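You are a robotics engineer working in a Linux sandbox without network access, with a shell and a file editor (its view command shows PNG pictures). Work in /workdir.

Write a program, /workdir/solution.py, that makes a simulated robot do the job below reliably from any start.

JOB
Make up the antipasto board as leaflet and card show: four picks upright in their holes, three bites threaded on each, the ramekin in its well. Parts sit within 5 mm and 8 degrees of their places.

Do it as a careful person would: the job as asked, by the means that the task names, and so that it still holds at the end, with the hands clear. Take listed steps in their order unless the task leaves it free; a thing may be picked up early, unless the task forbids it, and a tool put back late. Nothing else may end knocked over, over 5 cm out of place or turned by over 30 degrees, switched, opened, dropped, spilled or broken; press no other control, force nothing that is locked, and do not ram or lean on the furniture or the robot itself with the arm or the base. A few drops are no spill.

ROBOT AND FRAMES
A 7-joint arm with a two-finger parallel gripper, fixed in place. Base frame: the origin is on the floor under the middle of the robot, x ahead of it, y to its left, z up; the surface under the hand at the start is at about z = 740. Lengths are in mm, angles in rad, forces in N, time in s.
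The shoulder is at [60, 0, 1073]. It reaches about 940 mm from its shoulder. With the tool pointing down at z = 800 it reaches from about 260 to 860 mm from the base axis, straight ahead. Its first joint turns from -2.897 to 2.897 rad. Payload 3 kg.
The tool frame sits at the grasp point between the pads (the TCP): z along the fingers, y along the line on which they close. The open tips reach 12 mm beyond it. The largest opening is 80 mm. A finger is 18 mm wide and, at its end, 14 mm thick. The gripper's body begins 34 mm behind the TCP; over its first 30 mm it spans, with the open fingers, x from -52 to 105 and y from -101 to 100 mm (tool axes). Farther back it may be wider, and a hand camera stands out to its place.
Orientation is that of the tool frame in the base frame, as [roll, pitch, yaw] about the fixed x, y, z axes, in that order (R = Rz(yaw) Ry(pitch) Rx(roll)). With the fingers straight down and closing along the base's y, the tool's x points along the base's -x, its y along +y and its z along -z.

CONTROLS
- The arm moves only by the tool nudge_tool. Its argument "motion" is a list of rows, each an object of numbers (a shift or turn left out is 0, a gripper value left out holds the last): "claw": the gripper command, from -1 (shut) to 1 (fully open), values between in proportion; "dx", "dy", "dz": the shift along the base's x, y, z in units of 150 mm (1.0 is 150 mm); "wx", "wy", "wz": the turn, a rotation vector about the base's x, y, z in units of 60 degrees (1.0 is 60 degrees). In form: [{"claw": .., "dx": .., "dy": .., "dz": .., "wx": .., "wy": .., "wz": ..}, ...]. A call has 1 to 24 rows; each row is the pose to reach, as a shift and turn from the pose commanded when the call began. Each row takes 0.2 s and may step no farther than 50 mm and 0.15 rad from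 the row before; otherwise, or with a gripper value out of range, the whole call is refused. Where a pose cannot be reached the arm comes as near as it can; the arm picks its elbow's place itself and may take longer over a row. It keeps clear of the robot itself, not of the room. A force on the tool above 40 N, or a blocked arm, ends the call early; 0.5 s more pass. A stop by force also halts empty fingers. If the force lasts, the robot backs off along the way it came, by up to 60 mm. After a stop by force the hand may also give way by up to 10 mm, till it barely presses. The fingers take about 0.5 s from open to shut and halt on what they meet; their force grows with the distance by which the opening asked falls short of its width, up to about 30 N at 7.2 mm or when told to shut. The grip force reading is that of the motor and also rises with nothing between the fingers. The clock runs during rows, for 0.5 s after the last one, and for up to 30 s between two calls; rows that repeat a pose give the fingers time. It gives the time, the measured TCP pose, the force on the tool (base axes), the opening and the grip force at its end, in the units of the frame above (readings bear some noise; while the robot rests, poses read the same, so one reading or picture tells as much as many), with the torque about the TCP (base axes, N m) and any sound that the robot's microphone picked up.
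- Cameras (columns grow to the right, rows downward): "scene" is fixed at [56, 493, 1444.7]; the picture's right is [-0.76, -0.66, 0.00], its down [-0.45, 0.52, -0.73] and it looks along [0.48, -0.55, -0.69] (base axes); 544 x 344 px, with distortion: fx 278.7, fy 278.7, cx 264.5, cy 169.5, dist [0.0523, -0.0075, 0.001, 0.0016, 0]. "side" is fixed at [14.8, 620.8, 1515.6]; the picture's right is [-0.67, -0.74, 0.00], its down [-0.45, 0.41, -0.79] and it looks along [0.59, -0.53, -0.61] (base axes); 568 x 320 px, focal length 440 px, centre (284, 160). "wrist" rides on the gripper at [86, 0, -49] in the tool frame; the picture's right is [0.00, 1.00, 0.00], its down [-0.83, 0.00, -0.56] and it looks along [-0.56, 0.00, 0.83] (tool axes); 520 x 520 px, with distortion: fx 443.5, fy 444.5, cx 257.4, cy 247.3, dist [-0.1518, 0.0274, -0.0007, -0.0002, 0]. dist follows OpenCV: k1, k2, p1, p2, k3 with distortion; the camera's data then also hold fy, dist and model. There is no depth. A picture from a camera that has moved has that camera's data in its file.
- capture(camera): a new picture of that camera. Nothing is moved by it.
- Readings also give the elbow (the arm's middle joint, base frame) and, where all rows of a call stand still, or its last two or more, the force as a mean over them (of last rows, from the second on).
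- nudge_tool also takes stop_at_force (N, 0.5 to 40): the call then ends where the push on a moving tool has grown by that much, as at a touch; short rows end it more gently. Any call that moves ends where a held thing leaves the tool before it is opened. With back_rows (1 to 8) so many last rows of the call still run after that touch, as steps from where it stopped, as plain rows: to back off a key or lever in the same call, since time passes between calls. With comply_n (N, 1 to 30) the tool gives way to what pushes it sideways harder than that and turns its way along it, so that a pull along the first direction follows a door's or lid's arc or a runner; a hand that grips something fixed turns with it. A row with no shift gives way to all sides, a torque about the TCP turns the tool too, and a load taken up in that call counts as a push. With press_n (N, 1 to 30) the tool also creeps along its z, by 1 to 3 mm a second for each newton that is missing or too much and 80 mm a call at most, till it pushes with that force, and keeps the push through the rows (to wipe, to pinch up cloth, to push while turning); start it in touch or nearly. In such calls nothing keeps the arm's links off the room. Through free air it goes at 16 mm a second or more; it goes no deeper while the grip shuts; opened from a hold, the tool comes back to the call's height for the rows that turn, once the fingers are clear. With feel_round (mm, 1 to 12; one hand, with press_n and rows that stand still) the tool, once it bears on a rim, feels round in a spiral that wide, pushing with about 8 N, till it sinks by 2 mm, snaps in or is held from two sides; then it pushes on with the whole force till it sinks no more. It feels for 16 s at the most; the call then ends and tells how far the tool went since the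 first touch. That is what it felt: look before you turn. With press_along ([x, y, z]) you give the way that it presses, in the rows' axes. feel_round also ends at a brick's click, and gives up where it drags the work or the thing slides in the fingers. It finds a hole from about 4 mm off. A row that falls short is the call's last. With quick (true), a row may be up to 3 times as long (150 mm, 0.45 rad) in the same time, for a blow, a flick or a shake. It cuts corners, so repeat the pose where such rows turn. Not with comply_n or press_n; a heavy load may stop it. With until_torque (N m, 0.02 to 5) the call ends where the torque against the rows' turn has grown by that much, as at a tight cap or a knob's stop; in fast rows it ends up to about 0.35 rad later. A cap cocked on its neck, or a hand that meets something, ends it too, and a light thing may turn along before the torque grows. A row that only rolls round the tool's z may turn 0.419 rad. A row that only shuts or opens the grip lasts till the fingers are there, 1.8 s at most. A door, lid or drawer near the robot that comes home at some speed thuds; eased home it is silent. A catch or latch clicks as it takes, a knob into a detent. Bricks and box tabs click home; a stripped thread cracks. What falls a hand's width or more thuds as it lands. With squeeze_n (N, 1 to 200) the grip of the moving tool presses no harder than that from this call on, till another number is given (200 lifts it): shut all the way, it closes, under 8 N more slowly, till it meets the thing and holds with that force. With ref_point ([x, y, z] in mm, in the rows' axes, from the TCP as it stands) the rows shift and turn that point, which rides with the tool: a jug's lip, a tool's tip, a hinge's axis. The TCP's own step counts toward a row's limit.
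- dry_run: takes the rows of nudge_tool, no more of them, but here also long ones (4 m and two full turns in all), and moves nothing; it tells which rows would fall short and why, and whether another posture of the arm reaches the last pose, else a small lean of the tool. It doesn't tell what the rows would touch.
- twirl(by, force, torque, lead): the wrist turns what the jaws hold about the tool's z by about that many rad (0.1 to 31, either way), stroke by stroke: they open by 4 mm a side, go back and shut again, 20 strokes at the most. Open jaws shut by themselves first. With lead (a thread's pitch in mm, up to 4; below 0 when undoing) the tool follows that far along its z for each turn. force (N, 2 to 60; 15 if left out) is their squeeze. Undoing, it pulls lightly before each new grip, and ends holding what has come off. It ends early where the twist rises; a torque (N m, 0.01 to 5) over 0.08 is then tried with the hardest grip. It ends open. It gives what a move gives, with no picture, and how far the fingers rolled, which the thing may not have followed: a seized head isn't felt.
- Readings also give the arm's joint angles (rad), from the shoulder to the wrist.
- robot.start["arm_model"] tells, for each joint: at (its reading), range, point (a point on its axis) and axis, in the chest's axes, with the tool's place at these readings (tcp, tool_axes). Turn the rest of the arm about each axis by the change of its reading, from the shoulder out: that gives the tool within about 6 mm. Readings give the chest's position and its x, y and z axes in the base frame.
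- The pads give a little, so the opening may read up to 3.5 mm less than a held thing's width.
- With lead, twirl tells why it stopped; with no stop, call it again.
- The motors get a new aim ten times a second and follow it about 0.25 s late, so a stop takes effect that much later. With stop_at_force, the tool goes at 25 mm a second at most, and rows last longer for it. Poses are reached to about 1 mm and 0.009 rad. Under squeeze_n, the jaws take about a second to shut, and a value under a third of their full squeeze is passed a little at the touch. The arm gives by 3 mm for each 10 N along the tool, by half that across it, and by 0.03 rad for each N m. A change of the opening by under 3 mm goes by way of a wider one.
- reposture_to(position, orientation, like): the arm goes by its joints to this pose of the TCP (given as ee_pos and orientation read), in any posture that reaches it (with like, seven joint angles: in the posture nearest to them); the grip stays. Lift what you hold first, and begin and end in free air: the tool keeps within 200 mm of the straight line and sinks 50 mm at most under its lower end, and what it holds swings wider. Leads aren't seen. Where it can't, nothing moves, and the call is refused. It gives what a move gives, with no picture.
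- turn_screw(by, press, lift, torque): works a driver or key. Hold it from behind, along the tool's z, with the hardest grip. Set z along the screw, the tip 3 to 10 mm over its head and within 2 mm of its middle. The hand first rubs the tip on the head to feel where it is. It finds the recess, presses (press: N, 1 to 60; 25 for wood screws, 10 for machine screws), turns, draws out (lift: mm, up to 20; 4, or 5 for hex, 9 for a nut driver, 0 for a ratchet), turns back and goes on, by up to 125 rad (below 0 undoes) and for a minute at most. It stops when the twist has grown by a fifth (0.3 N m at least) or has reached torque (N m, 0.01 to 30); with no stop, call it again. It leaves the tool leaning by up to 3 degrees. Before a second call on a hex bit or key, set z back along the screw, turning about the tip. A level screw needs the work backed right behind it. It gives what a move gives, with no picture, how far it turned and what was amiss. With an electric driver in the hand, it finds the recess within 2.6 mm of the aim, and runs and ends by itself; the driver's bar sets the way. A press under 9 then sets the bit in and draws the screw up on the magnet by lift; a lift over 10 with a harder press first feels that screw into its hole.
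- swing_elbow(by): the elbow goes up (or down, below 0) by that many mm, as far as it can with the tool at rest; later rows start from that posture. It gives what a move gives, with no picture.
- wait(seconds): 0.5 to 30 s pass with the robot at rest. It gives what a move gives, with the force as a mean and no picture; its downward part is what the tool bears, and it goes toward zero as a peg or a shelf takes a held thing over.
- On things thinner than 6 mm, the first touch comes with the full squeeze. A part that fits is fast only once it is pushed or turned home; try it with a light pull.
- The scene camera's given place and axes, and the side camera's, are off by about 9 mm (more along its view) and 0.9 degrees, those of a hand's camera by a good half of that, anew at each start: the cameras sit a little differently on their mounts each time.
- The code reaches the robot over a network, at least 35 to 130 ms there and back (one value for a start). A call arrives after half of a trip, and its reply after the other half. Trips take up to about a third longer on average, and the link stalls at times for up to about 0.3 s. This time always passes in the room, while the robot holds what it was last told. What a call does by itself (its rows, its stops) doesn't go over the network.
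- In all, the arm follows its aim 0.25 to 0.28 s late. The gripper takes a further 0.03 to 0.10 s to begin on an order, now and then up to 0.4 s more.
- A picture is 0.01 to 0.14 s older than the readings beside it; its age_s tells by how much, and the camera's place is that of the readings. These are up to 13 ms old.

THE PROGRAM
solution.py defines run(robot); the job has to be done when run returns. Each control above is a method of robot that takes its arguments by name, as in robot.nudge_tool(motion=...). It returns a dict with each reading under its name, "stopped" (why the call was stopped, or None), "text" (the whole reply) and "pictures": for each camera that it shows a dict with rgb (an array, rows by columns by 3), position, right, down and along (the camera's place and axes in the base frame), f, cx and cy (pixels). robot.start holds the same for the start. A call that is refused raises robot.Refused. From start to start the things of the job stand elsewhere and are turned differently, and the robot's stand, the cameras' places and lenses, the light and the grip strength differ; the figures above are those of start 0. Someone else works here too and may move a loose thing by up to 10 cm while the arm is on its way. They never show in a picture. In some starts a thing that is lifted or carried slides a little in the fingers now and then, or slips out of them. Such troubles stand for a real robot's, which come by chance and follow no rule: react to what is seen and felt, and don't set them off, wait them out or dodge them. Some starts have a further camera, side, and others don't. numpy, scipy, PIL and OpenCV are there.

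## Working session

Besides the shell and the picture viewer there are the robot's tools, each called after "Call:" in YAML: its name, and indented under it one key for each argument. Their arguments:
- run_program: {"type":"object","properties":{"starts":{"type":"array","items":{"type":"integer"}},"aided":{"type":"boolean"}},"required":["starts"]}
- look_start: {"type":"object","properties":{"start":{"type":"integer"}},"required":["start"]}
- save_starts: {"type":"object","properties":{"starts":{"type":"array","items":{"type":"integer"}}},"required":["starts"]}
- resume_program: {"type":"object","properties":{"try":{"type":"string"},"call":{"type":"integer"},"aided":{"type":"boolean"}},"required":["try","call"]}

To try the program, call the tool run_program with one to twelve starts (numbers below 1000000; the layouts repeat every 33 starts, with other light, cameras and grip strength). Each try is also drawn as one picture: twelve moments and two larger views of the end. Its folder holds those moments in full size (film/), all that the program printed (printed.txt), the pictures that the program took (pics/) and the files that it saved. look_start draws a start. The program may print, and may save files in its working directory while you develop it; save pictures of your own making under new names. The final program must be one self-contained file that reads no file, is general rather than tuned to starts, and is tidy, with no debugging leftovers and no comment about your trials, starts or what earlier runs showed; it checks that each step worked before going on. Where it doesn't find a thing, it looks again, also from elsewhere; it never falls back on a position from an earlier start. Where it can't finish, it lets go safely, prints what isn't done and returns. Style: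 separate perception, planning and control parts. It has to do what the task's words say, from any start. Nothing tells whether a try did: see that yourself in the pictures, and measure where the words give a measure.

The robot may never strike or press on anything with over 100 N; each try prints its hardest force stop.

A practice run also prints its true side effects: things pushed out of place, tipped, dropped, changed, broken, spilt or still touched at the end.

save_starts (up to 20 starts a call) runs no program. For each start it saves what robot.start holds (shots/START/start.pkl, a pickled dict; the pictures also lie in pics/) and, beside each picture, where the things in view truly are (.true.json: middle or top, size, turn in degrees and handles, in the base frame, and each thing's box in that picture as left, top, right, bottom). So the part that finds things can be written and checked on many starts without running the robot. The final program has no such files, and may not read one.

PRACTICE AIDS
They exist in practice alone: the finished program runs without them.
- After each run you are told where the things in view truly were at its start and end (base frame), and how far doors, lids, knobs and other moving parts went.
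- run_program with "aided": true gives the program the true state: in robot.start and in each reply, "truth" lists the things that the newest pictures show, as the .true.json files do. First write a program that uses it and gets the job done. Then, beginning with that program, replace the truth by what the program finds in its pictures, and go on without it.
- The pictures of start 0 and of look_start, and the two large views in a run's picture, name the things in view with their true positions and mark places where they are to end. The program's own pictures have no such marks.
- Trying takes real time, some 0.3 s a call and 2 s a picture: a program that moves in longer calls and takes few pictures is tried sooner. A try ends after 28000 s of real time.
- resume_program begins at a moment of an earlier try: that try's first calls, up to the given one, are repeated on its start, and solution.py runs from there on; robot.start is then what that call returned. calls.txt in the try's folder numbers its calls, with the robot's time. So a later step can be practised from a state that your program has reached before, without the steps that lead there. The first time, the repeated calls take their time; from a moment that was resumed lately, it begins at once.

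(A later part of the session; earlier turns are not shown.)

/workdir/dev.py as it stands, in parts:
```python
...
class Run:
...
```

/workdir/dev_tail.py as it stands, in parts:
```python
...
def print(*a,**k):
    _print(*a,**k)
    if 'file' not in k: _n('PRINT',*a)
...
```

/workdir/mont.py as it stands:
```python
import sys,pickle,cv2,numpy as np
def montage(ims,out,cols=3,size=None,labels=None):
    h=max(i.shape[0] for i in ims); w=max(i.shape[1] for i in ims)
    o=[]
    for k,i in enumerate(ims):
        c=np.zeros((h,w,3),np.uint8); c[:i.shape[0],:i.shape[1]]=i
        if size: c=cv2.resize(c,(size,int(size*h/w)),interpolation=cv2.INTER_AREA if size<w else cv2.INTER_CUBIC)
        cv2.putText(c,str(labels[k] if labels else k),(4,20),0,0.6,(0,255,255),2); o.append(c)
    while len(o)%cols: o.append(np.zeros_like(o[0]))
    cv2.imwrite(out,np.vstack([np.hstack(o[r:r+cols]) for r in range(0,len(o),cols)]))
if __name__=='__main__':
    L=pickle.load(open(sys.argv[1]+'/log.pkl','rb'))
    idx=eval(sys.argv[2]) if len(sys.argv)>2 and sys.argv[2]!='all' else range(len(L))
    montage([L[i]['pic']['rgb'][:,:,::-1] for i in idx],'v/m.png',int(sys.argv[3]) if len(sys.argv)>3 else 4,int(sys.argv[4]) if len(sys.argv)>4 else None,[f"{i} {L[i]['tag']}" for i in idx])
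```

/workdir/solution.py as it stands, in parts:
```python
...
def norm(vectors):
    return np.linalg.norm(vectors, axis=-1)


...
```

```bash
cd /workdir; ls runs/019_start65; wc runs/019_start65/trace.txt; head -c 9000 runs/019_start65/trace.txt; cat dev.py; cat tr.sh
```

```text
calls.txt
film
film.png
log.pkl
pics
printed.txt
solution.py
start.pkl
trace.txt
  1383  20708 126838 runs/019_start65/trace.txt
1 t2 nudge 8  overview<sweep<survey [395.2, 217.4, 1129.0] op 79.7 F [0.1, 0.2, 0.2] q [0.7, -0.5, -0.1, 2.4, -0.0, 1.3, 0.0]  
keys ['stopped', 'text', 'time_s', 'ee_pos', 'orientation', 'wrist_force', 'ft_torque', 'opening', 'gripper_force', 'joint angles', 'elbow', "joints allow a turn about the tool's z of", 'chest position', 'chest axes', 'truth', 'pictures']
2 pic 0 overview<sweep<survey 
3 t5 nudge 8  overview<sweep<survey [256.2, 350.6, 1132.2] op 79.7 F [-0.5, 0.0, -0.5] q [0.9, -0.5, 0.1, 2.4, 0.1, 1.3, -0.1]  
4 pic 1 overview<sweep<survey 
5 t8 nudge 15  overview<sweep<survey [459.5, 40.3, 1131.0] op 79.7 F [0.6, -0.1, 0.4] q [0.4, -0.5, -0.3, 2.4, -0.1, 1.3, 0.1]  
6 pic 2 overview<sweep<survey 
7 t9 swing 0 {'by': 150} overview<sweep<survey [459.5, 40.5, 1131.0] op 79.7 F [-0.4, -0.4, 0.3] q [0.4, -0.5, -0.3, 2.4, -0.1, 1.3, 0.1]  
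8 t11 nudge 8  overview<sweep<survey [429.7, -146.5, 1127.9] op 79.7 F [-0.2, 0.3, -0.7] q [0.2, -0.5, -0.5, 2.4, -0.2, 1.3, 0.2]  
9 pic 3 overview<sweep<survey 
10 t13 swing 0 {'by': 150} overview<sweep<survey [429.7, -146.7, 1127.8] op 79.7 F [-0.3, -0.9, 0.2] q [0.0, -0.5, -0.3, 2.4, -0.2, 1.3, 0.1]  
11 t15 nudge 8  overview<sweep<survey [320.4, -305.2, 1130.3] op 79.7 F [0.0, 0.3, -0.4] q [-0.3, -0.5, -0.5, 2.4, -0.2, 1.3, 0.2]  
12 pic 4 overview<sweep<survey 
13 t16 swing 0 {'by': 150} overview<sweep<survey [320.6, -305.0, 1130.1] op 79.7 F [-0.4, 0.4, 0.0] q [-0.4, -0.5, -0.4, 2.4, -0.2, 1.3, 0.1]  
14 t33 nudge 20  go<look_at<calibrate<survey [521.4, 79.2, 962.7] op 79.7 F [0.0, 0.2, -0.5] q [0.1, -0.1, 0.1, 2.5, 0.0, 0.8, -0.1]  
15 pic 5 look_at<calibrate<survey 
16 t37 nudge 18  go<look_at<calibrate<survey [581.1, 179.3, 897.9] op 79.7 F [-0.4, -0.3, 0.0] q [0.3, 0.3, 0.1, 2.2, -0.0, 0.7, 1.4]  
17 pic 6 look_at<calibrate<survey 
18 t43 nudge 24  go<look_at<calibrate<survey [596.2, 47.0, 897.2] op 79.7 F [-0.6, 0.3, 0.0] q [-0.2, 0.2, 0.2, 2.3, -0.1, 0.7, -0.9]  
19 t46 nudge 10  go<look_at<calibrate<survey [597.3, 16.7, 897.2] op 79.7 F [0.0, -0.3, -0.1] q [-0.3, 0.2, 0.3, 2.3, -0.1, 0.6, -1.5]  
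20 pic 7 look_at<calibrate<survey 
21 t50 nudge 16  go<look_at<calibrate<survey [649.3, 87.3, 929.9] op 79.7 F [-0.3, 0.0, -0.7] q [-0.3, 0.4, 0.5, 2.0, -0.2, 0.8, -2.6]  
22 pic 8 look_at<calibrate<survey 
    calibrate [592.9 100.  772. ] mount [ 85.5   1.8 -43.7]
23 t64 nudge 20  go<look_at<examine<pick_up [598.6, 290.8, 935.2] op 16.6 F [0.0, 0.2, 0.8] q [0.1, 0.4, 0.4, 2.0, -0.2, 0.8, -0.9]  
24 pic 9 look_at<examine<pick_up 
25 t69 nudge 16  go<look_at<examine<pick_up [639.9, 324.8, 935.9] op 16.6 F [-0.2, 1.3, -0.4] q [0.0, 0.6, 0.6, 1.7, -0.4, 0.9, -2.1]  
26 pic 10 look_at<examine<pick_up 
27 t70 swing 0 {'by': 150} pick_up [640.0, 324.7, 935.7] op 16.6 F [-0.4, -0.4, -0.3] q [0.1, 0.5, 0.4, 1.7, -0.3, 0.9, -2.2]  
    measure pick [597.8 335.1 812.6] tilt 0 share 0.84/191
28 t74 nudge 10  go<reach_round<pick_up [597.6, 334.5, 902.0] op 16.6 F [0.9, -1.0, -0.2] q [0.3, 0.5, 0.3, 1.9, -0.2, 0.8, -1.5]  
29 pic 11 reach_round<pick_up 
    fit reach_round d [-0.2 -0.2  0. ] [597.6 334.9 812.6] tilt 0 share 0.91/121
30 t75 nudge 2  reach_round<pick_up [597.5, 334.2, 887.1] op 16.6 F [0.1, 0.0, -0.2] q [0.3, 0.5, 0.3, 1.9, -0.2, 0.8, -1.5]  
31 t77 nudge 9 {'stop_at_force': 4.0} reach_round<pick_up [598.4, 335.6, 851.0] op 16.6 F [0.4, -0.3, -0.4] q [0.3, 0.6, 0.3, 1.9, -0.2, 0.7, -1.5]  
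32 t78 nudge 2 {'squeeze_n': 200.0} pick_up [598.4, 335.6, 851.0] op 2.2 F [-1.3, -0.7, -0.5] q [0.3, 0.6, 0.3, 1.9, -0.2, 0.7, -1.5]  
33 pic 12 pick_up TRUE held [ 0.3  0.7 38. ] tilt 0
    measure_held pick was [ 0.1  0.  38.4] now [-0.2  0.  38.4] turn [-0.  -0.1  0. ] share 0.83/136
34 t80 nudge 7  pick_up [598.8, 334.6, 895.5] op 2.2 F [-0.2, -0.7, 0.2] q [0.3, 0.5, 0.3, 1.9, -0.2, 0.8, -1.5]  
35 t86 nudge 24  go<hover<put_in [592.5, 226.3, 1005.6] op 2.2 F [-0.1, 0.4, -0.1] q [0.3, 0.2, 0.1, 2.0, -0.0, 0.9, -0.1]  
36 pic 13 hover<put_in TRUE held [ 0.4 -0.2 38.6] tilt 0
    measure_held pick was [-0.2  0.  38.4] now [-0.  -0.1 38. ] turn [0.1 0.2 0. ] share 0.88/136
    fit board_is_still_there d [0.  0.3 0. ] [592.9 100.3 772. ] tilt 0 share 0.88/248
37 t88 nudge 9  insert<put_in [592.5, 223.6, 877.5] op 2.2 F [-0.7, 0.1, 0.0] q [0.3, 0.4, 0.1, 2.1, -0.1, 0.7, -0.1]  
38 t92 nudge 18 {'stop_at_force': 4.0} insert<put_in [592.7, 225.1, 855.0] op 2.2 F [-0.1, -0.8, 1.1] q [0.3, 0.4, 0.1, 2.1, -0.0, 0.6, -0.1] STOP stopped in row 18: the force on the tool changed by as much as was ask 
39 t94 nudge 2  put_in [592.7, 225.1, 854.9] op 16.6 F [0.1, -0.2, 0.2] q [0.3, 0.4, 0.1, 2.1, -0.0, 0.6, -0.1]  
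40 t96 nudge 7  rise_clear<put_in [592.9, 224.5, 923.2] op 16.6 F [-0.1, 0.1, -0.5] q [0.3, 0.3, 0.1, 2.1, -0.0, 0.8, -0.1]  
41 pic 14 sees_in_place<put_in 
    fit sits_in_place d [-0.3  0.2 -0. ] [592.6 225.2 816.5] tilt 0 share 0.68/22
42 t98 nudge 6  go<look_at<examine<pick_up [566.6, 341.6, 935.9] op 16.6 F [-0.3, 0.2, 1.2] q [0.4, 0.3, 0.2, 2.0, -0.1, 0.8, -0.1]  
43 pic 15 look_at<examine<pick_up 
44 t102 nudge 17  go<look_at<examine<pick_up [621.9, 337.7, 935.6] op 16.6 F [0.2, 0.5, -1.0] q [0.2, 0.5, 0.3, 1.8, -0.2, 0.9, -1.4]  
45 pic 16 look_at<examine<pick_up 
46 t104 swing 0 {'by': 150} pick_up [621.8, 337.7, 935.6] op 16.6 F [0.0, 0.0, -0.3] q [0.2, 0.5, 0.3, 1.8, -0.2, 0.9, -1.4]  
    measure pick [598.2 374.6 812.7] tilt 0 share 0.89/192
47 t105 nudge 3  go<reach_round<pick_up [598.1, 374.0, 900.5] op 16.6 F [0.1, 0.0, -0.5] q [0.3, 0.5, 0.4, 1.8, -0.3, 0.8, -1.4]  
48 pic 17 reach_round<pick_up 
    fit reach_round d [-0.2  0.   0. ] [598.1 374.6 812.7] tilt 0 share 0.91/122
49 t106 nudge 2  reach_round<pick_up [598.6, 373.9, 886.9] op 16.6 F [-0.4, 1.0, -0.2] q [0.3, 0.6, 0.4, 1.8, -0.3, 0.8, -1.4]  
50 t109 nudge 9 {'stop_at_force': 4.0} reach_round<pick_up [598.4, 375.5, 851.7] op 16.6 F [-0.1, 0.1, -0.1] q [0.3, 0.6, 0.3, 1.8, -0.3, 0.8, -1.4]  
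51 t110 nudge 2 {'squeeze_n': 200.0} pick_up [598.4, 375.5, 851.8] op 2.2 F [0.4, 0.6, 0.1] q [0.3, 0.6, 0.3, 1.8, -0.3, 0.8, -1.4]  
52 pic 18 pick_up TRUE held [ 0.8 -0.3 38.8] tilt 0
    measure_held pick was [ 0.7  0.  39. ] now [ 0.4 -0.  39. ] turn [ 0.1 -0.1 -0. ] share 0.82/138
53 t112 nudge 7  pick_up [598.0, 375.9, 895.8] op 2.1 F [0.1, 0.0, -0.4] q [0.3, 0.6, 0.4, 1.8, -0.3, 0.8, -1.4]  
54 t117 nudge 24  go<hover<put_in [600.8, 212.2, 1007.6] op 2.5 F [-0.4, 0.1, 0.6] q [0.2, 0.2, 0.2, 2.0, -0.0, 0.9, -0.3]  
55 t120 nudge 10  go<hover<put_in [594.3, 167.7, 1007.7] op 2.5 F [-0.6, -0.9, -0.1] q [0.2, 0.1, 0.1, 2.1, -0.0, 0.9, 0.0]  
56 pic 19 hover<put_in TRUE held [ 0.3  0.3 39.7] tilt 0
    measure_held pick was [ 0.4 -0.  39. ] now [ 0.6 -0.  38.8] turn [ 0.   0.2 -0. ] share 0.89/138
    fit board_is_still_there d [0.6 0.3 0. ] [593.5 100.4 772. ] tilt 0 share 0.88/336
57 t123 nudge 9  insert<put_in [594.6, 167.6, 879.6] op 2.5 F [0.0, -0.6, 0.9] q [0.2, 0.3, 0.1, 2.2, -0.1, 0.6, 0.1]  
58 t127 nudge 18 {'stop_at_force': 4.0} insert<put_in [593.4, 166.7, 856.1] op 2.5 F [0.3, 0.9, 0.6] q [0.2, 0.4, 0.1, 2.2, -0.1, 0.6, 0.1] STOP stopped in row 18: the force on the tool changed by as much as was ask 
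59 t128 nudge 2  put_in [593.4, 166.7, 856.0] op 16.6 F [-0.7, -0.7, 0.3] q [0.2, 0.4, 0.1, 2.2, -0.1, 0.6, 0.1]  
60 t130 nudge 7  rise_clear<put_in [593.3, 168.3, 923.7] op 16.6 F [-0.2, -0.4, -0.5] q [0.2, 0.2, 0.1, 2.2, -0.0, 0.7, 0.1]  
61 pic 20 sees_in_place<put_in 
    fit sits_in_place d [-0.1 -0.3 -0. ] [592.8 166.7 816.5] tilt 0 share 0.73/22
62 t133 nudge 11  go<look_at<examine<pick_up [567.7, 425.5, 935.9] op 16.6 F [0.6, 0.7, -0.3] q [0.4, 0.5, 0.3, 1.7, -0.2, 0.9, 0.0]  
63 pic 21 look_at<examine<pick_up 
64 t138 nudge 17  go<look_at<examine<pick_up [559.6, 476.2, 935.8] op 16.6 F [-0.1, 0.1, -0.4] q [0.7, 0.6, 0.1, 1.6, -0.0, 1.0, 1.3]  
65 pic 22 look_at<examine<pick_up 
    measure pick [598.4 454.6 813.1] tilt 0 share 0.85/192
66 t140 nudge 5  go<reach_round<pick_up [597.9, 454.6, 902.4] op 16.6 F [0.2, 0.7, -0.7] q [0.7, 0.7, 0.0, 1.5, 0.0, 0.9, 1.6]  
67 pic 23 reach_round<pick_up 
    fit reach_round d [ 0.3 -0.2  0. ] [598.7 454.3 813.1] tilt 0 share 0.82/121
68 t141 nudge 2  reach_round<pick_up [599.0, 454.4, 887.8] op 16.6 F [-0.1, 0.1, -0.1] q [0.7, 0.7, 0.0, 1.5, 0.0, 0.9, 1.6]  
69 t144 nudge 10 {'stop_at_force': 4.0} reach_round<pick_up [597.6, 454.5, 851.7] op 16.6 F [0.6, 0.0, -0.8] q [0.7, 0.7, 0.0, 1.6, 0.0, 0.9, 1.6]  
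70 t145 nudge 2 {'squeeze_n': 200.0} pick_up [597.7, 454.5, 851.8] op 2.5 F [1.3, 0.2, 0.1] q [0.7, 0.7, 0.0, 1.6, 0.0, 0.9, 1.6]  
71 pic 24 pick_up TRUE held [-0.7  0.  38.8] tilt 0
    measure_held pick was [-0.7  0.  38.6] now [-0.8 -0.1 38.6] turn [0.2 0.  0. ] share 0.77/136
72 t147 nudge 7  pick_up [598.6, 453.4, 895.9] op 2.5 F [0.6, 0.0, 0.1] q [0.7, 0.7, 0.0, 1.6, 0.0, 0.9, 1.6]  
73 t152 nudge 24  go<hover<put_in [603.8, 144.4, 1007.7] op 2.5 F [0.1, -0.6, 0.3] q [0.3, 0.1, -0.0, 2.1, 0.0, 0.9, 0.1]  
74 t154 nudge 7  go<hover<put_in [592.3, 110.0, 1006.9] op import pickle,glob,numpy as np,cv2,time,sys
from mont import montage
exec(''.join(open(f).read() for f in sorted(glob.glob('/workdir/src/p*.py'))))
np.set_printoptions(precision=2,suppress=True,linewidth=200)
KINDS={k.name:k for k in BITES+(PICK,RAMEKIN)}
def T_of(l):
    T=np.eye(4); T[:3,:3]=l['R']; T[:3,3]=l['p']; return T
class Run:
    def __init__(s,run):
        A=pickle.load(open(f'runs/{run}/log.pkl','rb')); s.L=[l for l in A if l['cam']=='wrist']; s.truth0=next((l['truth'] for l in A if l['cam']=='start'),None)
        S=s.S=pickle.load(open(f'runs/{run}/start.pkl','rb')); s.cam=Camera(S['pictures']['wrist'],make_pose(S['ee_pos'],Rotation.from_euler('xyz',S['orientation']).as_rotvec()))
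        s.nominal=s.cam.mount.copy(); s.cam.mount=s.L[-1]['mount'].copy(); s.cam.slack=1.5
    def view(s,i):
        l=s.L[i]; return View(s.cam,cv2.imdecode(l['pic']['png'],1),T_of(l),l['last'].get('opening',80))
    def world(s,i):
        l=s.L[i]; w=World(); w.board,w.prep,w.panels,w.table=l['board'],l['prep'],l['panels'],l['table']
        for sl,f in zip(w.slots,l['filled']): sl.filled=f
        w.things=[Thing(KINDS[n],p.copy(),m) for n,p,m in l['things']]; return w
    def find(s,word): return [i for i,l in enumerate(s.L) if word in l['tag']]
def canvas(v,z=1,gain=1.5):
    im=(v.rgb[:,:,::-1]*gain*(0.6+0.4*v.free[...,None])).clip(0,255).astype(np.uint8); return cv2.resize(im,None,fx=z,fy=z,interpolation=cv2.INTER_CUBIC)
def draw(im,v,patches,pose,z=1,col=(0,255,255),sp=4):
    for p in patches:
        P=transform(pose,p.points); s=v.pose[:3,3]-P.mean(0)
        if p.facing and p.facing*pose[:3,2]@s<0.1*norm(s): continue
        for u in outline(v,P,sp)[1]:
            if abs(u).max()<2000: cv2.circle(im,(int((u[0]+.5)*z),int((u[1]+.5)*z)),0 if z<2 else 1,col,-1)
def crop(im,v,pt,half,z=1):
    u=(v.project(np.array([pt],float))[0]*z).astype(int); p=cv2.copyMakeBorder(im,*[half*z]*4,cv2.BORDER_CONSTANT); u=np.clip(u,0,im.shape[0]-1); return p[u[1]:u[1]+2*half*z,u[0]:u[0]+2*half*z]
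#!/bin/bash
# tr.sh run pattern before after
sed -E 's/ q \[[^]]*\]//; s/nudge //; s/.stop_at_force.: /saf /; s/STOP stopped in row ([0-9]+): the force on the tool changed.*/TOUCH \1/' runs/$1/trace.txt | grep -m${5:-1} -B$3 -A$4 -E "$2" | cut -c1-175
```

```bash
cd /workdir; cat runs/019_start65/printed.txt | head -30; cat > t65.py <<'E'
from dev import *
R=Run('019_start65')
print(R.truth0[0] if R.truth0 else None)
last={}
for i,l in enumerate(R.L):
    for t in l['truth'] or []:
        n=t.get('name')
        p=t.get('middle',t.get('top'))
        if p is None: continue
        p=np.array(p,float)
        if 'pick' in n and (n not in last or norm(p-last[n])>1.5): print(i,l['tag'][:30],n,p,{k:v for k,v in t.items() if k not in('name','middle','box')})
        last[n]=p
E
python3 t65.py | cut -c1-220 | head -60
```

```text
tomato on pick 1: it did not end in its place
tomato on pick 1: it did not end in its place
tomato on pick 1: it did not end in its place
tomato on pick 1: it did not end in its place
tomato on pick 1: it did not end in its place
tomato on pick 1: it did not end in its place
tomato on pick 1: it did not end in its place
tomato on pick 1: it did not end in its place
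tomato on pick 1: it did not end in its place
olive on pick 1: it did not end in its place
olive on pick 1: it did not end in its place
olive on pick 1: it did not end in its place
olive on pick 1: it did not end in its place
olive on pick 1: could not make out how the olive lies
olive on pick 1: the fingers shut to 0.1 mm, which is not a olive
olive on pick 1: it did not end in its place
olive on pick 1: it did not end in its place
olive on pick 1: it did not end in its place
olive on pick 1: could not make out how the olive lies
olive on pick 1: it did not end in its place
olive on pick 1: the fingers met something beside the olive
olive on pick 1: found no grasp for the olive
olive on pick 1: the fingers met something beside the olive
olive on pick 1: found no grasp for the olive
Giving up: too many setbacks in one step
Not done: olive on pick 1, olive on pick 2, olive on pick 3, olive on pick 4, ramekin in its well
{'name': 'antipasto board', 'centre': [593.0, 100.0, 756.0], 'size': [320.0, 119.0, 32.0], 'yaw': -90.0, 'tilt': 0, 'foot_top_z': [740.0, 772.0]}
```

```bash
cd /workdir; cat > t65.py <<'E'
from dev import *
R=Run('019_start65')
print([ (t['name'],t['centre']) for t in R.truth0])
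last={}
for i,l in enumerate(R.L):
    for t in l['truth'] or []:
        n=t.get('name')
        p=np.array(t['centre'],float)
        if ('pick' in n or 'mozz' in n) and (n not in last or norm(p-last[n])>1.5): print(i,l['tag'][:30],n,p,t['tilt'])
        last[n]=p
E
python3 t65.py | cut -c1-1220 | head -90
```

```text
[('antipasto board', [593.0, 100.0, 756.0]), ('cocktail pick', [599.0, 455.0, 812.0]), ('cocktail pick', [598.0, 415.0, 812.0]), ('cocktail pick', [598.0, 375.0, 812.0]), ('cocktail pick', [598.0, 335.0, 812.0]), ('olive ramekin', [676.0, 414.0, 757.0]), ('mozzarella ball', [719.0, -419.0, 752.0]), ('cherry tomato', [851.0, -126.0, 752.0]), ('green olive', [672.0, -385.0, 752.0]), ('salami chunk', [450.0, -186.0, 748.0]), ('cheese cube', [401.0, -252.0, 750.0]), ('green olive', [576.0, -369.0, 752.0]), ('mozzarella ball', [743.0, -115.0, 752.0]), ('cherry tomato', [452.0, -238.0, 752.0]), ('green olive', [698.0, -335.0, 762.0]), ('salami chunk', [449.0, -3.0, 748.0])]
0 overview<sweep<survey cocktail pick [599. 455. 812.] 0
0 overview<sweep<survey cocktail pick [598. 415. 812.] 0
0 overview<sweep<survey cocktail pick [598. 375. 812.] 0
0 overview<sweep<survey cocktail pick [598. 335. 812.] 0
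0 overview<sweep<survey mozzarella ball [ 719. -419.  752.] 0
0 overview<sweep<survey mozzarella ball [ 743. -115.  752.] 0
1 overview<sweep<survey cocktail pick [599. 455. 812.] 0
1 overview<sweep<survey cocktail pick [598. 415. 812.] 0
1 overview<sweep<survey cocktail pick [598. 375. 812.] 0
1 overview<sweep<survey cocktail pick [598. 335. 812.] 0
1 overview<sweep<survey mozzarella ball [ 719. -419.  752.] 0
1 overview<sweep<survey mozzarella ball [ 743. -115.  752.] 0
2 overview<sweep<survey cocktail pick [599. 455. 812.] 0
2 overview<sweep<survey cocktail pick [598. 375. 812.] 0
2 overview<sweep<survey cocktail pick [598. 335. 812.] 0
2 overview<sweep<survey mozzarella ball [ 719. -419.  752.] 0
2 overview<sweep<survey mozzarella ball [ 743. -115.  752.] 0
3 overview<sweep<survey cocktail pick [599. 455. 812.] 0
3 overview<sweep<survey cocktail pick [598. 335. 812.] 0
3 overview<sweep<survey mozzarella ball [ 719. -419.  752.] 0
3 overview<sweep<survey mozzarella ball [ 743. -115.  752.] 0
4 overview<sweep<survey cocktail pick [599. 455. 812.] 0
4 overview<sweep<survey cocktail pick [598. 335. 812.] 0
4 overview<sweep<survey mozzarella ball [ 719. -419.  752.] 0
4 overview<sweep<survey mozzarella ball [ 743. -115.  752.] 0
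5 look_at<calibrate<survey cocktail pick [599. 455. 812.] 0
5 look_at<calibrate<survey cocktail pick [598. 335. 812.] 0
5 look_at<calibrate<survey mozzarella ball [ 719. -419.  752.] 0
5 look_at<calibrate<survey mozzarella ball [ 743. -115.  752.] 0
6 look_at<calibrate<survey cocktail pick [599. 455. 812.] 0
6 look_at<calibrate<survey cocktail pick [598. 335. 812.] 0
6 look_at<calibrate<survey mozzarella ball [ 719. -419.  752.] 0
6 look_at<calibrate<survey mozzarella ball [ 743. -115.  752.] 0
7 look_at<calibrate<survey cocktail pick [599. 455. 812.] 0
7 look_at<calibrate<survey cocktail pick [598. 375. 812.] 0
7 look_at<calibrate<survey cocktail pick [598. 335. 812.] 0
7 look_at<calibrate<survey mozzarella ball [ 719. -419.  752.] 0
7 look_at<calibrate<survey mozzarella ball [ 743. -115.  752.] 0
8 look_at<calibrate<survey cocktail pick [599. 455. 812.] 0
8 look_at<calibrate<survey cocktail pick [598. 335. 812.] 0
8 look_at<calibrate<survey mozzarella ball [ 719. -419.  752.] 0
8 look_at<calibrate<survey mozzarella ball [ 743. -115.  752.] 0
9 look_at<examine<pick_up cocktail pick [599. 455. 812.] 0
9 look_at<examine<pick_up cocktail pick [598. 415. 812.] 0
9 look_at<examine<pick_up cocktail pick [598. 375. 812.] 0
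9 look_at<examine<pick_up cocktail pick [598. 335. 812.] 0
9 look_at<examine<pick_up mozzarella ball [ 719. -419.  752.] 0
9 look_at<examine<pick_up mozzarella ball [ 743. -115.  752.] 0
10 look_at<examine<pick_up cocktail pick [599. 455. 812.] 0
10 look_at<examine<pick_up cocktail pick [598. 415. 812.] 0
10 look_at<examine<pick_up cocktail pick [598. 375. 812.] 0
10 look_at<examine<pick_up cocktail pick [598. 335. 812.] 0
10 look_at<examine<pick_up mozzarella ball [ 719. -419.  752.] 0
10 look_at<examine<pick_up mozzarella ball [ 743. -115.  752.] 0
11 reach_round<pick_up cocktail pick [599. 455. 812.] 0
11 reach_round<pick_up cocktail pick [598. 415. 812.] 0
11 reach_round<pick_up cocktail pick [598. 375. 812.] 0
11 reach_round<pick_up cocktail pick [598. 335. 812.] 0
11 reach_round<pick_up mozzarella ball [ 719. -419.  752.] 0
11 reach_round<pick_up mozzarella ball [ 743. -115.  752.] 0
12 pick_up cocktail pick [599. 455. 812.] 0
12 pick_up cocktail pick [598. 415. 812.] 0
12 pick_up cocktail pick [598. 375. 812.] 0
12 pick_up cocktail pick [598. 335. 813.] 0
12 pick_up mozzarella ball [ 719. -419.  752.] 0
12 pick_up mozzarella ball [ 743. -115.  752.] 0
13 hover<put_in cocktail pick [599. 455. 812.] 0
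13 hover<put_in cocktail pick [598. 415. 812.] 0
13 hover<put_in cocktail pick [598. 375. 812.] 0
13 hover<put_in cocktail pick [592. 226. 967.] 0
13 hover<put_in mozzarella ball [ 719. -419.  752.] 0
13 hover<put_in mozzarella ball [ 743. -115.  752.] 0
14 sees_in_place<put_in cocktail pick [599. 455. 812.] 0
14 sees_in_place<put_in cocktail pick [598. 415. 812.] 0
14 sees_in_place<put_in cocktail pick [598. 375. 812.] 0
14 sees_in_place<put_in cocktail pick [593. 225. 816.] 0
14 sees_in_place<put_in mozzarella ball [ 719. -419.  752.] 0
14 sees_in_place<put_in mozzarella ball [ 743. -115.  752.] 0
15 look_at<examine<pick_up cocktail pick [599. 455. 812.] 0
15 look_at<examine<pick_up cocktail pick [598. 415. 812.] 0
15 look_at<examine<pick_up cocktail pick [598. 375. 812.] 0
15 look_at<examine<pick_up cocktail pick [593. 225. 816.] 0
15 look_at<examine<pick_up mozzarella ball [ 719. -419.  752.] 0
15 look_at<examine<pick_up mozzarella ball [ 743. -115.  752.] 0
16 look_at<examine<pick_up cocktail pick [599. 455. 812.] 0
16 look_at<examine<pick_up cocktail pick [598. 415. 812.] 0
16 look_at<examine<pick_up cocktail pick [598. 375. 812.] 0
16 look_at<examine<pick_up cocktail pick [593. 225. 816.] 0
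16 look_at<examine<pick_up mozzarella ball [ 719. -419.  752.] 0Traceback (most recent call last):
  File "/workdir/t65.py", line 9, in <module>
    if ('pick' in n or 'mozz' in n) and (n not in last or norm(p-last[n])>1.5): print(i,l['tag'][:30],n,p,t['tilt'])
                                                                                ~~~~~^^^^^^^^^^^^^^^^^^^^^^^^^^^^^^^
BrokenPipeError: [Errno 32] Broken pipe
```

```bash
cd /workdir; cat > t65.py <<'E'
from dev import *
R=Run('019_start65')
prev=None
for i,l in enumerate(R.L):
    cur=[(t['name'],np.array(t['centre'],float),t['tilt']) for t in l['truth'] or []]
    near=[(n,p.tolist(),t) for n,p,t in cur if norm(p[:2]-(593,225))<70 and 'board' not in n]
    if near!=prev: print(i,l['tag'][:30],l['p'].round(),near)
    prev=near
E
python3 t65.py | cut -c1-330 | head -60
```

```text
0 overview<sweep<survey [ 395.  217. 1129.] []
13 hover<put_in [ 592.  226. 1006.] [('cocktail pick', [592.0, 226.0, 967.0], 0)]
14 sees_in_place<put_in [593. 224. 923.] [('cocktail pick', [593.0, 225.0, 816.0], 0)]
19 hover<put_in [ 594.  168. 1008.] [('cocktail pick', [594.0, 168.0, 968.0], 0), ('cocktail pick', [593.0, 225.0, 816.0], 0)]
20 sees_in_place<put_in [593. 168. 924.] [('cocktail pick', [593.0, 167.0, 816.0], 0), ('cocktail pick', [593.0, 225.0, 816.0], 0)]
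21 look_at<examine<pick_up [568. 426. 936.] [('cocktail pick', [593.0, 225.0, 816.0], 0)]
23 reach_round<pick_up [598. 455. 902.] [('cocktail pick', [593.0, 167.0, 816.0], 0), ('cocktail pick', [593.0, 225.0, 816.0], 0)]
27 look_at<examine<pick_up [569. 382. 936.] [('cocktail pick', [593.0, 225.0, 816.0], 0)]
31 hover<put_in [ 593.   51. 1005.] [('cocktail pick', [593.0, 167.0, 816.0], 0), ('cocktail pick', [593.0, 225.0, 816.0], 0)]
33 look_at<examine<pick_up [ 725. -114.  862.] [('cocktail pick', [593.0, 225.0, 816.0], 0)]
37 hover<put_in [593. 224. 918.] [('cocktail pick', [593.0, 167.0, 816.0], 0), ('cocktail pick', [593.0, 225.0, 816.0], 0), ('mozzarella ball', [594.0, 225.0, 915.0], 0)]
38 sees_in_place<put_in [593. 226. 924.] [('cocktail pick', [593.0, 167.0, 816.0], 0), ('cocktail pick', [593.0, 225.0, 816.0], 0), ('mozzarella ball', [593.0, 225.0, 798.0], 0)]
39 look_at<examine<pick_up [452.  -3. 858.] [('cocktail pick', [593.0, 225.0, 816.0], 0), ('mozzarella ball', [593.0, 225.0, 798.0], 0)]
40 look_at<examine<pick_up [462. -43. 852.] [('cocktail pick', [593.0, 167.0, 816.0], 0), ('cocktail pick', [593.0, 225.0, 816.0], 0), ('mozzarella ball', [593.0, 225.0, 798.0], 0)]
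41 reach_round<pick_up [452.  -1. 806.] [('cocktail pick', [593.0, 225.0, 816.0], 0), ('mozzarella ball', [593.0, 225.0, 798.0], 0)]
43 hover<put_in [595. 170. 922.] [('cocktail pick', [593.0, 167.0, 816.0], 0), ('cocktail pick', [593.0, 225.0, 816.0], 0), ('mozzarella ball', [593.0, 225.0, 798.0], 0), ('salami chunk', [594.0, 167.0, 914.0], 0)]
44 sees_in_place<put_in [595. 168. 925.] [('cocktail pick', [593.0, 167.0, 816.0], 0), ('cocktail pick', [593.0, 225.0, 816.0], 0), ('mozzarella ball', [593.0, 225.0, 798.0], 0), ('salami chunk', [592.0, 167.0, 794.0], 0)]
45 look_at<examine<pick_up [ 701. -425.  861.] [('cocktail pick', [593.0, 225.0, 816.0], 0), ('mozzarella ball', [593.0, 225.0, 798.0], 0), ('salami chunk', [592.0, 167.0, 794.0], 0)]
49 hover<put_in [594. 109. 919.] [('cocktail pick', [593.0, 167.0, 816.0], 0), ('cocktail pick', [593.0, 225.0, 816.0], 0), ('mozzarella ball', [593.0, 225.0, 798.0], 0), ('salami chunk', [592.0, 167.0, 794.0], 0)]
51 look_at<examine<pick_up [ 452. -189.  858.] [('cocktail pick', [593.0, 225.0, 816.0], 0), ('mozzarella ball', [593.0, 225.0, 798.0], 0), ('salami chunk', [592.0, 167.0, 794.0], 0)]
55 hover<put_in [594.  50. 921.] [('cocktail pick', [593.0, 167.0, 816.0], 0), ('cocktail pick', [593.0, 225.0, 816.0], 0), ('mozzarella ball', [593.0, 225.0, 798.0], 0), ('salami chunk', [592.0, 167.0, 794.0], 0)]
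57 look_at<examine<pick_up [ 440. -225.  862.] [('cocktail pick', [593.0, 225.0, 816.0], 0), ('mozzarella ball', [593.0, 225.0, 798.0], 0), ('salami chunk', [592.0, 167.0, 794.0], 0)]
61 hover<put_in [594. 226. 918.] [('cocktail pick', [593.0, 167.0, 816.0], 0), ('cocktail pick', [593.0, 225.0, 816.0], 0), ('mozzarella ball', [593.0, 225.0, 798.0], 0), ('cherry tomato', [593.0, 225.0, 916.0], 12), ('salami chunk', [592.0, 167.0, 794.0], 0)]
62 thread<put_in [574. 261. 917.] [('cocktail pick', [593.0, 167.0, 816.0], 0), ('cocktail pick', [648.0, 226.0, 789.0], 76), ('mozzarella ball', [633.0, 225.0, 786.0], 80), ('cherry tomato', [572.0, 260.0, 915.0], 8), ('salami chunk', [592.0, 167.0, 794.0], 0)]
63 thread<put_in [593. 226. 918.] [('cocktail pick', [593.0, 167.0, 816.0], 0), ('cocktail pick', [648.0, 226.0, 789.0], 76), ('mozzarella ball', [633.0, 225.0, 786.0], 80), ('cherry tomato', [591.0, 225.0, 916.0], 8), ('salami chunk', [592.0, 167.0, 794.0], 0)]
64 sees_in_place<put_in [594. 226. 925.] [('cocktail pick', [593.0, 167.0, 816.0], 0), ('cocktail pick', [648.0, 225.0, 789.0], 76), ('mozzarella ball', [634.0, 225.0, 786.0], 81), ('salami chunk', [592.0, 167.0, 794.0], 0)]
68 look_at<examine<pick_up [ 775. -147.  895.] [('cocktail pick', [648.0, 225.0, 789.0], 76), ('mozzarella ball', [634.0, 225.0, 786.0], 81), ('salami chunk', [592.0, 167.0, 794.0], 0)]
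72 hover<put_in [593. 224. 921.] [('cocktail pick', [593.0, 167.0, 816.0], 0), ('cocktail pick', [648.0, 225.0, 789.0], 76), ('cherry tomato', [593.0, 225.0, 916.0], 0), ('mozzarella ball', [634.0, 225.0, 786.0], 81), ('salami chunk', [592.0, 167.0, 794.0], 0)]
73 overview<relocate_board<hover< [ 460.   -5. 1129.] [('cocktail pick', [593.0, 167.0, 816.0], 0), ('cocktail pick', [648.0, 225.0, 789.0], 76), ('mozzarella ball', [634.0, 225.0, 786.0], 81), ('salami chunk', [592.0, 167.0, 794.0], 0)]
77 hover<put_in [592. 222. 922.] [('cocktail pick', [593.0, 167.0, 816.0], 0), ('cocktail pick', [648.0, 225.0, 789.0], 76), ('cherry tomato', [592.0, 224.0, 917.0], 0), ('mozzarella ball', [634.0, 225.0, 786.0], 81), ('salami chunk', [592.0, 167.0, 794.0], 0)]
78 sees_in_place<put_in [593. 223. 922.] [('cocktail pick', [593.0, 167.0, 816.0], 0), ('cocktail pick', [648.0, 225.0, 789.0], 77), ('mozzarella ball', [634.0, 225.0, 786.0], 79), ('salami chunk', [592.0, 167.0, 794.0], 0)]
82 look_at<examine<pick_up [ 405. -250.  861.] [('cocktail pick', [648.0, 225.0, 789.0], 77), ('mozzarella ball', [634.0, 225.0, 786.0], 79), ('salami chunk', [592.0, 167.0, 794.0], 0)]
83 look_at<examine<pick_up [ 415. -290.  854.] [('cocktail pick', [593.0, 167.0, 816.0], 0), ('cocktail pick', [648.0, 225.0, 789.0], 77), ('mozzarella ball', [634.0, 225.0, 786.0], 79), ('salami chunk', [592.0, 167.0, 794.0], 0)]
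84 reach_round<pick_up [ 403. -253.  806.] [('cocktail pick', [648.0, 225.0, 789.0], 77), ('mozzarella ball', [634.0, 225.0, 786.0], 79), ('salami chunk', [592.0, 167.0, 794.0], 0)]
86 hover<put_in [595. 168. 919.] [('cocktail pick', [593.0, 167.0, 816.0], 0), ('cocktail pick', [648.0, 225.0, 789.0], 77), ('cheese cube', [593.0, 168.0, 914.0], 0), ('mozzarella ball', [634.0, 225.0, 786.0], 79), ('salami chunk', [592.0, 167.0, 794.0], 0)]
87 sees_in_place<put_in [594. 167. 924.] [('cocktail pick', [593.0, 167.0, 816.0], 0), ('cocktail pick', [648.0, 225.0, 789.0], 77), ('cheese cube', [592.0, 167.0, 812.0], 0), ('mozzarella ball', [634.0, 225.0, 786.0], 80), ('salami chunk', [592.0, 167.0, 794.0], 0)]
88 look_at<examine<pick_up [ 627. -304.  869.] [('cocktail pick', [648.0, 225.0, 789.0], 77), ('cheese cube', [592.0, 167.0, 812.0], 0), ('mozzarella ball', [634.0, 225.0, 786.0], 80), ('salami chunk', [592.0, 167.0, 794.0], 0)]
92 hover<put_in [591.  51. 920.] [('cocktail pick', [593.0, 167.0, 816.0], 0), ('cocktail pick', [648.0, 225.0, 789.0], 77), ('cheese cube', [592.0, 167.0, 812.0], 0), ('mozzarella ball', [634.0, 225.0, 786.0], 80), ('salami chunk', [592.0, 167.0, 794.0], 0)]
96 look_at<examine<pick_up [510. 235. 861.] [('cocktail pick', [648.0, 225.0, 789.0], 77), ('cheese cube', [592.0, 167.0, 812.0], 0), ('mozzarella ball', [634.0, 225.0, 786.0], 80), ('salami chunk', [592.0, 167.0, 794.0], 0)]
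99 hover<put_in [593. 225. 920.] [('cocktail pick', [593.0, 167.0, 816.0], 0), ('cocktail pick', [648.0, 225.0, 789.0], 77), ('cheese cube', [592.0, 167.0, 812.0], 0), ('mozzarella ball', [634.0, 225.0, 786.0], 80), ('cherry tomato', [593.0, 225.0, 917.0], 0), ('salami chunk', [592.0, 167.0, 794.0], 0)]
100 sees_in_place<put_in [592. 226. 924.] [('cocktail pick', [593.0, 167.0, 816.0], 0), ('cocktail pick', [648.0, 226.0, 789.0], 77), ('cheese cube', [592.0, 167.0, 812.0], 0), ('mozzarella ball', [634.0, 225.0, 786.0], 81), ('salami chunk', [592.0, 167.0, 794.0], 0)]
104 look_at<examine<pick_up [515. 297. 861.] [('cocktail pick', [648.0, 226.0, 789.0], 77), ('cheese cube', [592.0, 167.0, 812.0], 0), ('mozzarella ball', [634.0, 225.0, 786.0], 81), ('salami chunk', [592.0, 167.0, 794.0], 0)]
108 hover<put_in [594. 226. 919.] [('cocktail pick', [593.0, 167.0, 816.0], 0), ('cocktail pick', [648.0, 226.0, 789.0], 77), ('cherry tomato', [593.0, 226.0, 915.0], 172), ('cheese cube', [592.0, 167.0, 812.0], 0), ('mozzarella ball', [634.0, 225.0, 786.0], 81), ('salami chunk', [592.0, 167.0, 794.0], 0)]
109 sees_in_place<put_in [594. 227. 923.] [('cocktail pick', [593.0, 167.0, 816.0], 0), ('cocktail pick', [648.0, 225.0, 788.0], 77), ('cheese cube', [592.0, 167.0, 812.0], 0), ('mozzarella ball', [634.0, 225.0, 786.0], 77), ('salami chunk', [592.0, 167.0, 794.0], 0)]
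113 look_at<examine<pick_up [467. 232. 863.] [('cocktail pick', [648.0, 225.0, 788.0], 77), ('cheese cube', [592.0, 167.0, 812.0], 0), ('mozzarella ball', [634.0, 225.0, 786.0], 77), ('salami chunk', [592.0, 167.0, 794.0], 0)]
114 look_at<examine<pick_up [449. 219. 862.] [('cocktail pick', [593.0, 167.0, 816.0], 0), ('cocktail pick', [648.0, 225.0, 788.0], 77), ('cheese cube', [592.0, 167.0, 812.0], 0), ('mozzarella ball', [634.0, 225.0, 786.0], 77), ('salami chunk', [592.0, 167.0, 794.0], 0)]
115 reach_round<pick_up [466. 229. 805.] [('cocktail pick', [648.0, 225.0, 788.0], 77), ('cheese cube', [592.0, 167.0, 812.0], 0), ('mozzarella ball', [634.0, 225.0, 786.0], 77), ('salami chunk', [592.0, 167.0, 794.0], 0)]
117 hover<put_in [592. 225. 918.] [('cocktail pick', [593.0, 167.0, 816.0], 0), ('cocktail pick', [648.0, 225.0, 788.0], 77), ('cheese cube', [592.0, 167.0, 812.0], 0), ('mozzarella ball', [634.0, 225.0, 786.0], 77), ('cherry tomato', [592.0, 225.0, 915.0], 168), ('salami chunk', [592.0, 167.0, 794.0], 0)]
118 sees_in_place<put_in [592. 224. 924.] [('cocktail pick', [593.0, 167.0, 816.0], 0), ('cocktail pick', [648.0, 225.0, 789.0], 77), ('cheese cube', [592.0, 167.0, 812.0], 0), ('mozzarella ball', [634.0, 225.0, 786.0], 80), ('salami chunk', [592.0, 167.0, 794.0], 0)]
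122 look_at<examine<pick_up [490. 280. 863.] [('cocktail pick', [648.0, 225.0, 789.0], 77), ('cheese cube', [592.0, 167.0, 812.0], 0), ('mozzarella ball', [634.0, 225.0, 786.0], 80), ('salami chunk', [592.0, 167.0, 794.0], 0)]
123 look_at<examine<pick_up [468. 275. 861.] [('cocktail pick', [593.0, 167.0, 816.0], 0), ('cocktail pick', [648.0, 225.0, 789.0], 77), ('cheese cube', [592.0, 167.0, 812.0], 0), ('mozzarella ball', [634.0, 225.0, 786.0], 80), ('salami chunk', [592.0, 167.0, 794.0], 0)]
124 reach_round<pick_up [489. 277. 806.] [('cocktail pick', [648.0, 225.0, 789.0], 77), ('cheese cube', [592.0, 167.0, 812.0], 0), ('mozzarella ball', [634.0, 225.0, 786.0], 80), ('salami chunk', [592.0, 167.0, 794.0], 0)]
125 look_at<examine<pick_up [481. 236. 862.] [('cocktail pick', [593.0, 167.0, 816.0], 0), ('cocktail pick', [648.0, 225.0, 789.0], 77), ('cheese cube', [592.0, 167.0, 812.0], 0), ('mozzarella ball', [634.0, 225.0, 786.0], 80), ('salami chunk', [592.0, 167.0, 794.0], 0)]
127 reach_round<pick_up [496. 250. 807.] [('cocktail pick', [648.0, 225.0, 789.0], 77), ('cheese cube', [592.0, 167.0, 812.0], 0), ('mozzarella ball', [634.0, 225.0, 786.0], 80), ('salami chunk', [592.0, 167.0, 794.0], 0)]
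129 hover<put_in [594. 224. 918.] [('cocktail pick', [593.0, 167.0, 816.0], 0), ('cocktail pick', [648.0, 225.0, 789.0], 77), ('cheese cube', [592.0, 167.0, 812.0], 0), ('mozzarella ball', [634.0, 225.0, 786.0], 80), ('cherry tomato', [593.0, 227.0, 916.0], 179), ('salami chunk', [592.0, 167.0, 794.0], 0)]
130 sees_in_place<put_in [595. 222. 925.] [('cocktail pick', [593.0, 167.0, 816.0], 0), ('cocktail pick', [648.0, 225.0, 789.0], 77), ('cheese cube', [592.0, 167.0, 812.0], 0), ('mozzarella ball', [635.0, 225.0, 786.0], 81), ('salami chunk', [592.0, 167.0, 794.0], 0)]
134 look_at<examine<pick_up [376. 293. 865.] [('cocktail pick', [648.0, 225.0, 789.0], 77), ('cheese cube', [592.0, 167.0, 812.0], 0), ('mozzarella ball', [635.0, 225.0, 786.0], 81), ('salami chunk', [592.0, 167.0, 794.0], 0)]
138 hover<put_in [594. 227. 918.] [('cocktail pick', [593.0, 167.0, 816.0], 0), ('cocktail pick', [648.0, 225.0, 789.0], 77), ('cherry tomato', [593.0, 225.0, 917.0], 39), ('cheese cube', [592.0, 167.0, 812.0], 0), ('mozzarella ball', [635.0, 225.0, 786.0], 81), ('salami chunk', [592.0, 167.0, 794.0], 0)]
139 sees_in_place<put_in [595. 227. 924.] [('cocktail pick', [593.0, 167.0, 816.0], 0), ('cocktail pick', [648.0, 225.0, 789.0], 77), ('cheese cube', [592.0, 167.0, 812.0], 0), ('mozzarella ball', [635.0, 225.0, 786.0], 81), ('salami chunk', [592.0, 167.0, 794.0], 0)]
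144 look_at<examine<pick_up [554. 295. 862.] [('cocktail pick', [648.0, 225.0, 789.0], 77), ('cheese cube', [592.0, 167.0, 812.0], 0), ('mozzarella ball', [635.0, 225.0, 786.0], 81), ('salami chunk', [592.0, 167.0, 794.0], 0)]Exception ignored on flushing sys.stdout:
BrokenPipeError: [Errno 32] Broken pipe
```

```bash
cd /workdir; ./tr.sh 019_start65 "pic 57 " 0 48; cat src/p3_control.py
```

```text
185 pic 57 look_at<examine<pick_up 
186 t365 17  go<look_at<examine<pick_up [435.3, -248.9, 860.1] op 39.3 F [0.5, -0.3, 0.3]  
187 pic 58 look_at<examine<pick_up 
    measure tomato [ 451.8 -238.3  752.9] tilt 11 share 0.80/155
188 t369 10  go<reach_round<pick_up [452.8, -237.5, 805.4] op 39.3 F [0.3, 0.0, 0.4]  
189 pic 59 reach_round<pick_up 
    fit reach_round d [0.2 0.2 0. ] [ 452.1 -238.2  752.9] tilt 11 share 0.74/112
190 t370 2  reach_round<pick_up [452.7, -237.1, 790.6] op 39.3 F [-0.3, 0.3, 0.1]  
191 t372 9 {saf 4.0} reach_round<pick_up [453.0, -238.6, 755.2] op 39.3 F [0.2, -0.5, 0.4]  
192 t374 2 {'squeeze_n': 15.0} pick_up [453.0, -238.4, 754.8] op 24.4 F [-0.3, -0.2, 0.3]  
193 pic 60 pick_up TRUE held [0.6 0.3 2.9] tilt 0
    measure_held tomato was [0.7 0.  2.5] now [0.6 0.  2.4] turn [ 0. -0.  0.] share 0.30/63
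194 t376 7  pick_up [452.5, -238.3, 799.4] op 24.4 F [0.5, 0.1, -0.1]  
195 t382 24  go<hover<put_in [597.3, 50.0, 918.3] op 24.4 F [0.2, -0.2, 0.7]  
196 t385 13  go<hover<put_in [593.9, 225.9, 918.0] op 24.4 F [0.4, 0.0, -0.5]  
197 pic 61 hover<put_in TRUE held [ 0.5 -0.3  2.3] tilt 12
    measure_held tomato was [0.6 0.  2.4] now [ 1.5  0.  -0.2] turn [0.  0.1 0. ] share 0.39/44
    fit board_is_still_there d [0.3 0.  0. ] [593.2 100.1 772. ] tilt 0 share 0.59/387
    fit measure_tip d [ 0.1  0.  -0. ] [593.  225.  816.5] tilt 0 share 0.33/41
    measure_tip [ 0.2  0.  -0. ]
198 t386 3  thread<put_in [595.9, 224.5, 894.5] op 24.4 F [-0.8, -0.2, 0.1]  
199 t389 14 {saf 2.5} thread<put_in [594.3, 225.9, 880.9] op 24.4 F [-0.1, -0.5, 0.1]  
200 t391 12 {saf 4.0} thread<put_in [595.9, 225.8, 871.2] op 24.4 F [0.7, 0.1, -0.4] TOUCH 6
201 t394 8  thread<put_in [593.8, 226.0, 916.8] op 24.4 F [-0.9, -0.7, 0.4]  
202 t395 4  go<thread<put_in [573.7, 260.8, 916.8] op 24.4 F [-0.5, 0.3, 0.6]  
203 pic 62 thread<put_in TRUE held [1.2 0.2 2.3] tilt 8
204 t396 4  go<thread<put_in [592.8, 225.6, 917.7] op 24.4 F [0.5, 0.4, -1.0]  
205 pic 63 thread<put_in TRUE held [1.2 0.4 2.2] tilt 8
    measure_held tomato was [ 1.5  0.  -0.2] now [0.9 0.  2.3] turn [-0.1  8.1 -0. ] share 0.69/52
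    fit measure_tip d [ 3.2  0.7 -0.1] [596.2 225.8 816.4] tilt 3 share 0.10/100
    measure_tip [ 0.  0. -0.]
206 t398 3  thread<put_in [593.8, 225.9, 899.6] op 24.4 F [0.1, -0.6, -0.1]  
207 t401 15 {saf 2.5} thread<put_in [594.3, 225.2, 884.3] op 24.4 F [-0.5, 0.2, 0.2]  
208 t404 12 {saf 4.0} thread<put_in [594.3, 225.6, 854.7] op 24.3 F [-0.7, -0.1, 0.2]  
209 t406 2  put_in [594.3, 225.6, 854.7] op 38.2 F [0.7, -0.5, 0.3]  
210 t408 7  rise_clear<put_in [593.9, 226.5, 925.0] op 38.2 F [-1.3, 0.4, -0.8]  
211 pic 64 sees_in_place<put_in 
    colour_share tomato 0.28
212 t413 21  go<look_at<sees_in_place<put_in [541.4, 274.9, 958.4] op 38.2 F [-0.7, 0.6, -0.1]  
213 pic 65 look_at<sees_in_place<put_in 
    colour_share tomato 0.28
    colour_share tomato 0.00
214 t418 24  go<look_at<sees_in_place<put_in [611.1, 192.4, 958.2] op 38.2 F [-0.3, 0.0, -0.5]  
215 t421 12  go<look_at<sees_in_place<put_in [630.5, 162.0, 957.6] op 38.2 F [0.7, 0.3, 0.1]  
216 pic 66 look_at<sees_in_place<put_in 
    colour_share tomato 0.28
    colour_share tomato 0.00
    colour_share tomato 0.00
217 t425 13  go<look_at<sees_in_place<put_in [665.9, 225.9, 957.3] op 38.2 F [0.1, 1.0, 0.5]  


# ======================================================================================
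# Control: moving the arm and the fingers
# ======================================================================================

class Setback(Exception):
    """A step did not work out. The job may try it again."""


class Arm:
    """Turns tool poses into calls of the robot and keeps track of the pose that it was told."""

    ROWS, SHIFT_UNIT, TURN_UNIT, FULL_OPENING = 24, 150.0, np.pi / 3, 80.0

    def __init__(self, robot):
        self.robot, self.reading = robot, robot.start
        self.aim, self.checks = self.pose, 0
        self.asked_opening = min(self.opening, self.FULL_OPENING)

    @property
    def pose(self):
        return make_pose(self.reading["ee_pos"], Rotation.from_euler("xyz", self.reading["orientation"]).as_rotvec())

    @property
    def opening(self):
        return float(self.reading["opening"])

    @property
    def span(self):
        """The widest that the fingers will stand during the next move."""
        return max(self.opening, self.asked_opening)

    def call(self, control, **arguments):
        try:
            self.reading = control(**arguments)
        except self.robot.Refused as refusal:
            raise Setback(f"the robot refused a call ({refusal})") from refusal

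    def row(self, pose):
        shift, turn = (pose - self.aim)[:3, 3] / self.SHIFT_UNIT, turn_between(self.aim, pose) / self.TURN_UNIT
        values = (2 * self.asked_opening / self.FULL_OPENING - 1, *shift, *turn)
        return dict(zip(("claw", "dx", "dy", "dz", "wx", "wy", "wz"), map(float, values)))

    def follow(self, poses, **options):
        """Runs through the poses, one row each. Tells whether it got to the end."""
        while poses:
            far = np.flatnonzero(norm(turn_between(self.aim, np.array(poses))) > 2.6)
            count = min([self.ROWS, len(poses), *far[:1]])
            self.call(self.robot.nudge_tool, motion=[self.row(pose) for pose in poses[:count]], **options)
            if self.reading["stopped"]:
                return False
            self.aim, poses = poses[count - 1], poses[count:]
        return True

    def correct_aim(self):
        """Each arrival scatters a little; their mean tells where the arm is really being held."""
        shift, turn = (self.pose - self.aim)[:3, 3], turn_between(self.aim, self.pose)
        self.checks = 0 if norm(shift) > 4 or norm(turn) > 0.04 else self.checks + 1
        share = max(1 / (self.checks + 1), 0.15)
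        attitude = make_pose(turn=turn_between(np.eye(4), self.aim))
        self.aim = make_pose(self.aim[:3, 3] + share * shift, share * turn) @ attitude

    def forget_aim(self):
        self.aim, self.checks = self.pose, 0

    def move(self, corners, step=42.0, turn=0.135):
        """Goes through free air by way of the corners."""
        poses = path(self.aim, corners, step, turn)
        if not self.follow(poses + poses[-1:]):
            self.forget_aim()
            raise Setback(f"the arm was stopped on its way ({self.reading['stopped']})")
        self.correct_aim()
        if norm((self.pose - corners[-1])[:3, 3]) > 10:
            raise Setback("the arm fell short of its pose")

    def rise(self, height, step=20.0):
        self.move([shifted(self.aim, height * UP)], step)

    def lower(self, z, force, step):
        """Goes straight down to a height or until a touch. Gives the height that is left."""
        heights = np.linspace(0, z - self.aim[2, 3], int(abs(z - self.aim[2, 3]) / step) + 2)[1:]
        if not self.follow([shifted(self.aim, height * UP) for height in heights], stop_at_force=force):
            self.aim[2, 3] = self.pose[2, 3]
        return self.pose[2, 3] - z

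    def set_fingers(self, opening, **options):
        self.asked_opening = float(np.clip(opening, 0, self.FULL_OPENING))
        self.follow([self.aim.copy()] * 2, **options)

    def grips_something(self):
        """Whether the shut fingers still stand apart once they have come to rest."""
        if self.asked_opening > 0:
            return False
        self.forget_aim()
        self.set_fingers(0)
        return self.opening > 1.0

    def straighten_elbow(self):
        """Swings the elbow back up, where the planner expects it, if it has drifted aside."""
        joints = self.reading["joint angles"]
        if abs(np.sin(joints[2]) * np.sin(joints[1])) > 0.12:
            self.call(self.robot.swing_elbow, by=150)
            self.forget_aim()

    @property
    def is_contorted(self):
        """Whether the shoulder or the wrist has flipped over, which brings the joints near their limits."""
        joints = self.reading["joint angles"]
        return abs(joints[2]) > 1.4 or abs(joints[4]) > 2.3 or joints[5] < 0.0

    def reposture(self, pose, joints):
        angles = Rotation.from_matrix(pose[:3, :3]).as_euler("xyz")
        self.call(self.robot.reposture_to,
                  position=pose[:3, 3].tolist(), orientation=angles.tolist(), like=joints.tolist())
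        self.forget_aim()

    def picture(self):
        return self.robot.capture(camera="wrist")["pictures"]["wrist"]["rgb"]
```

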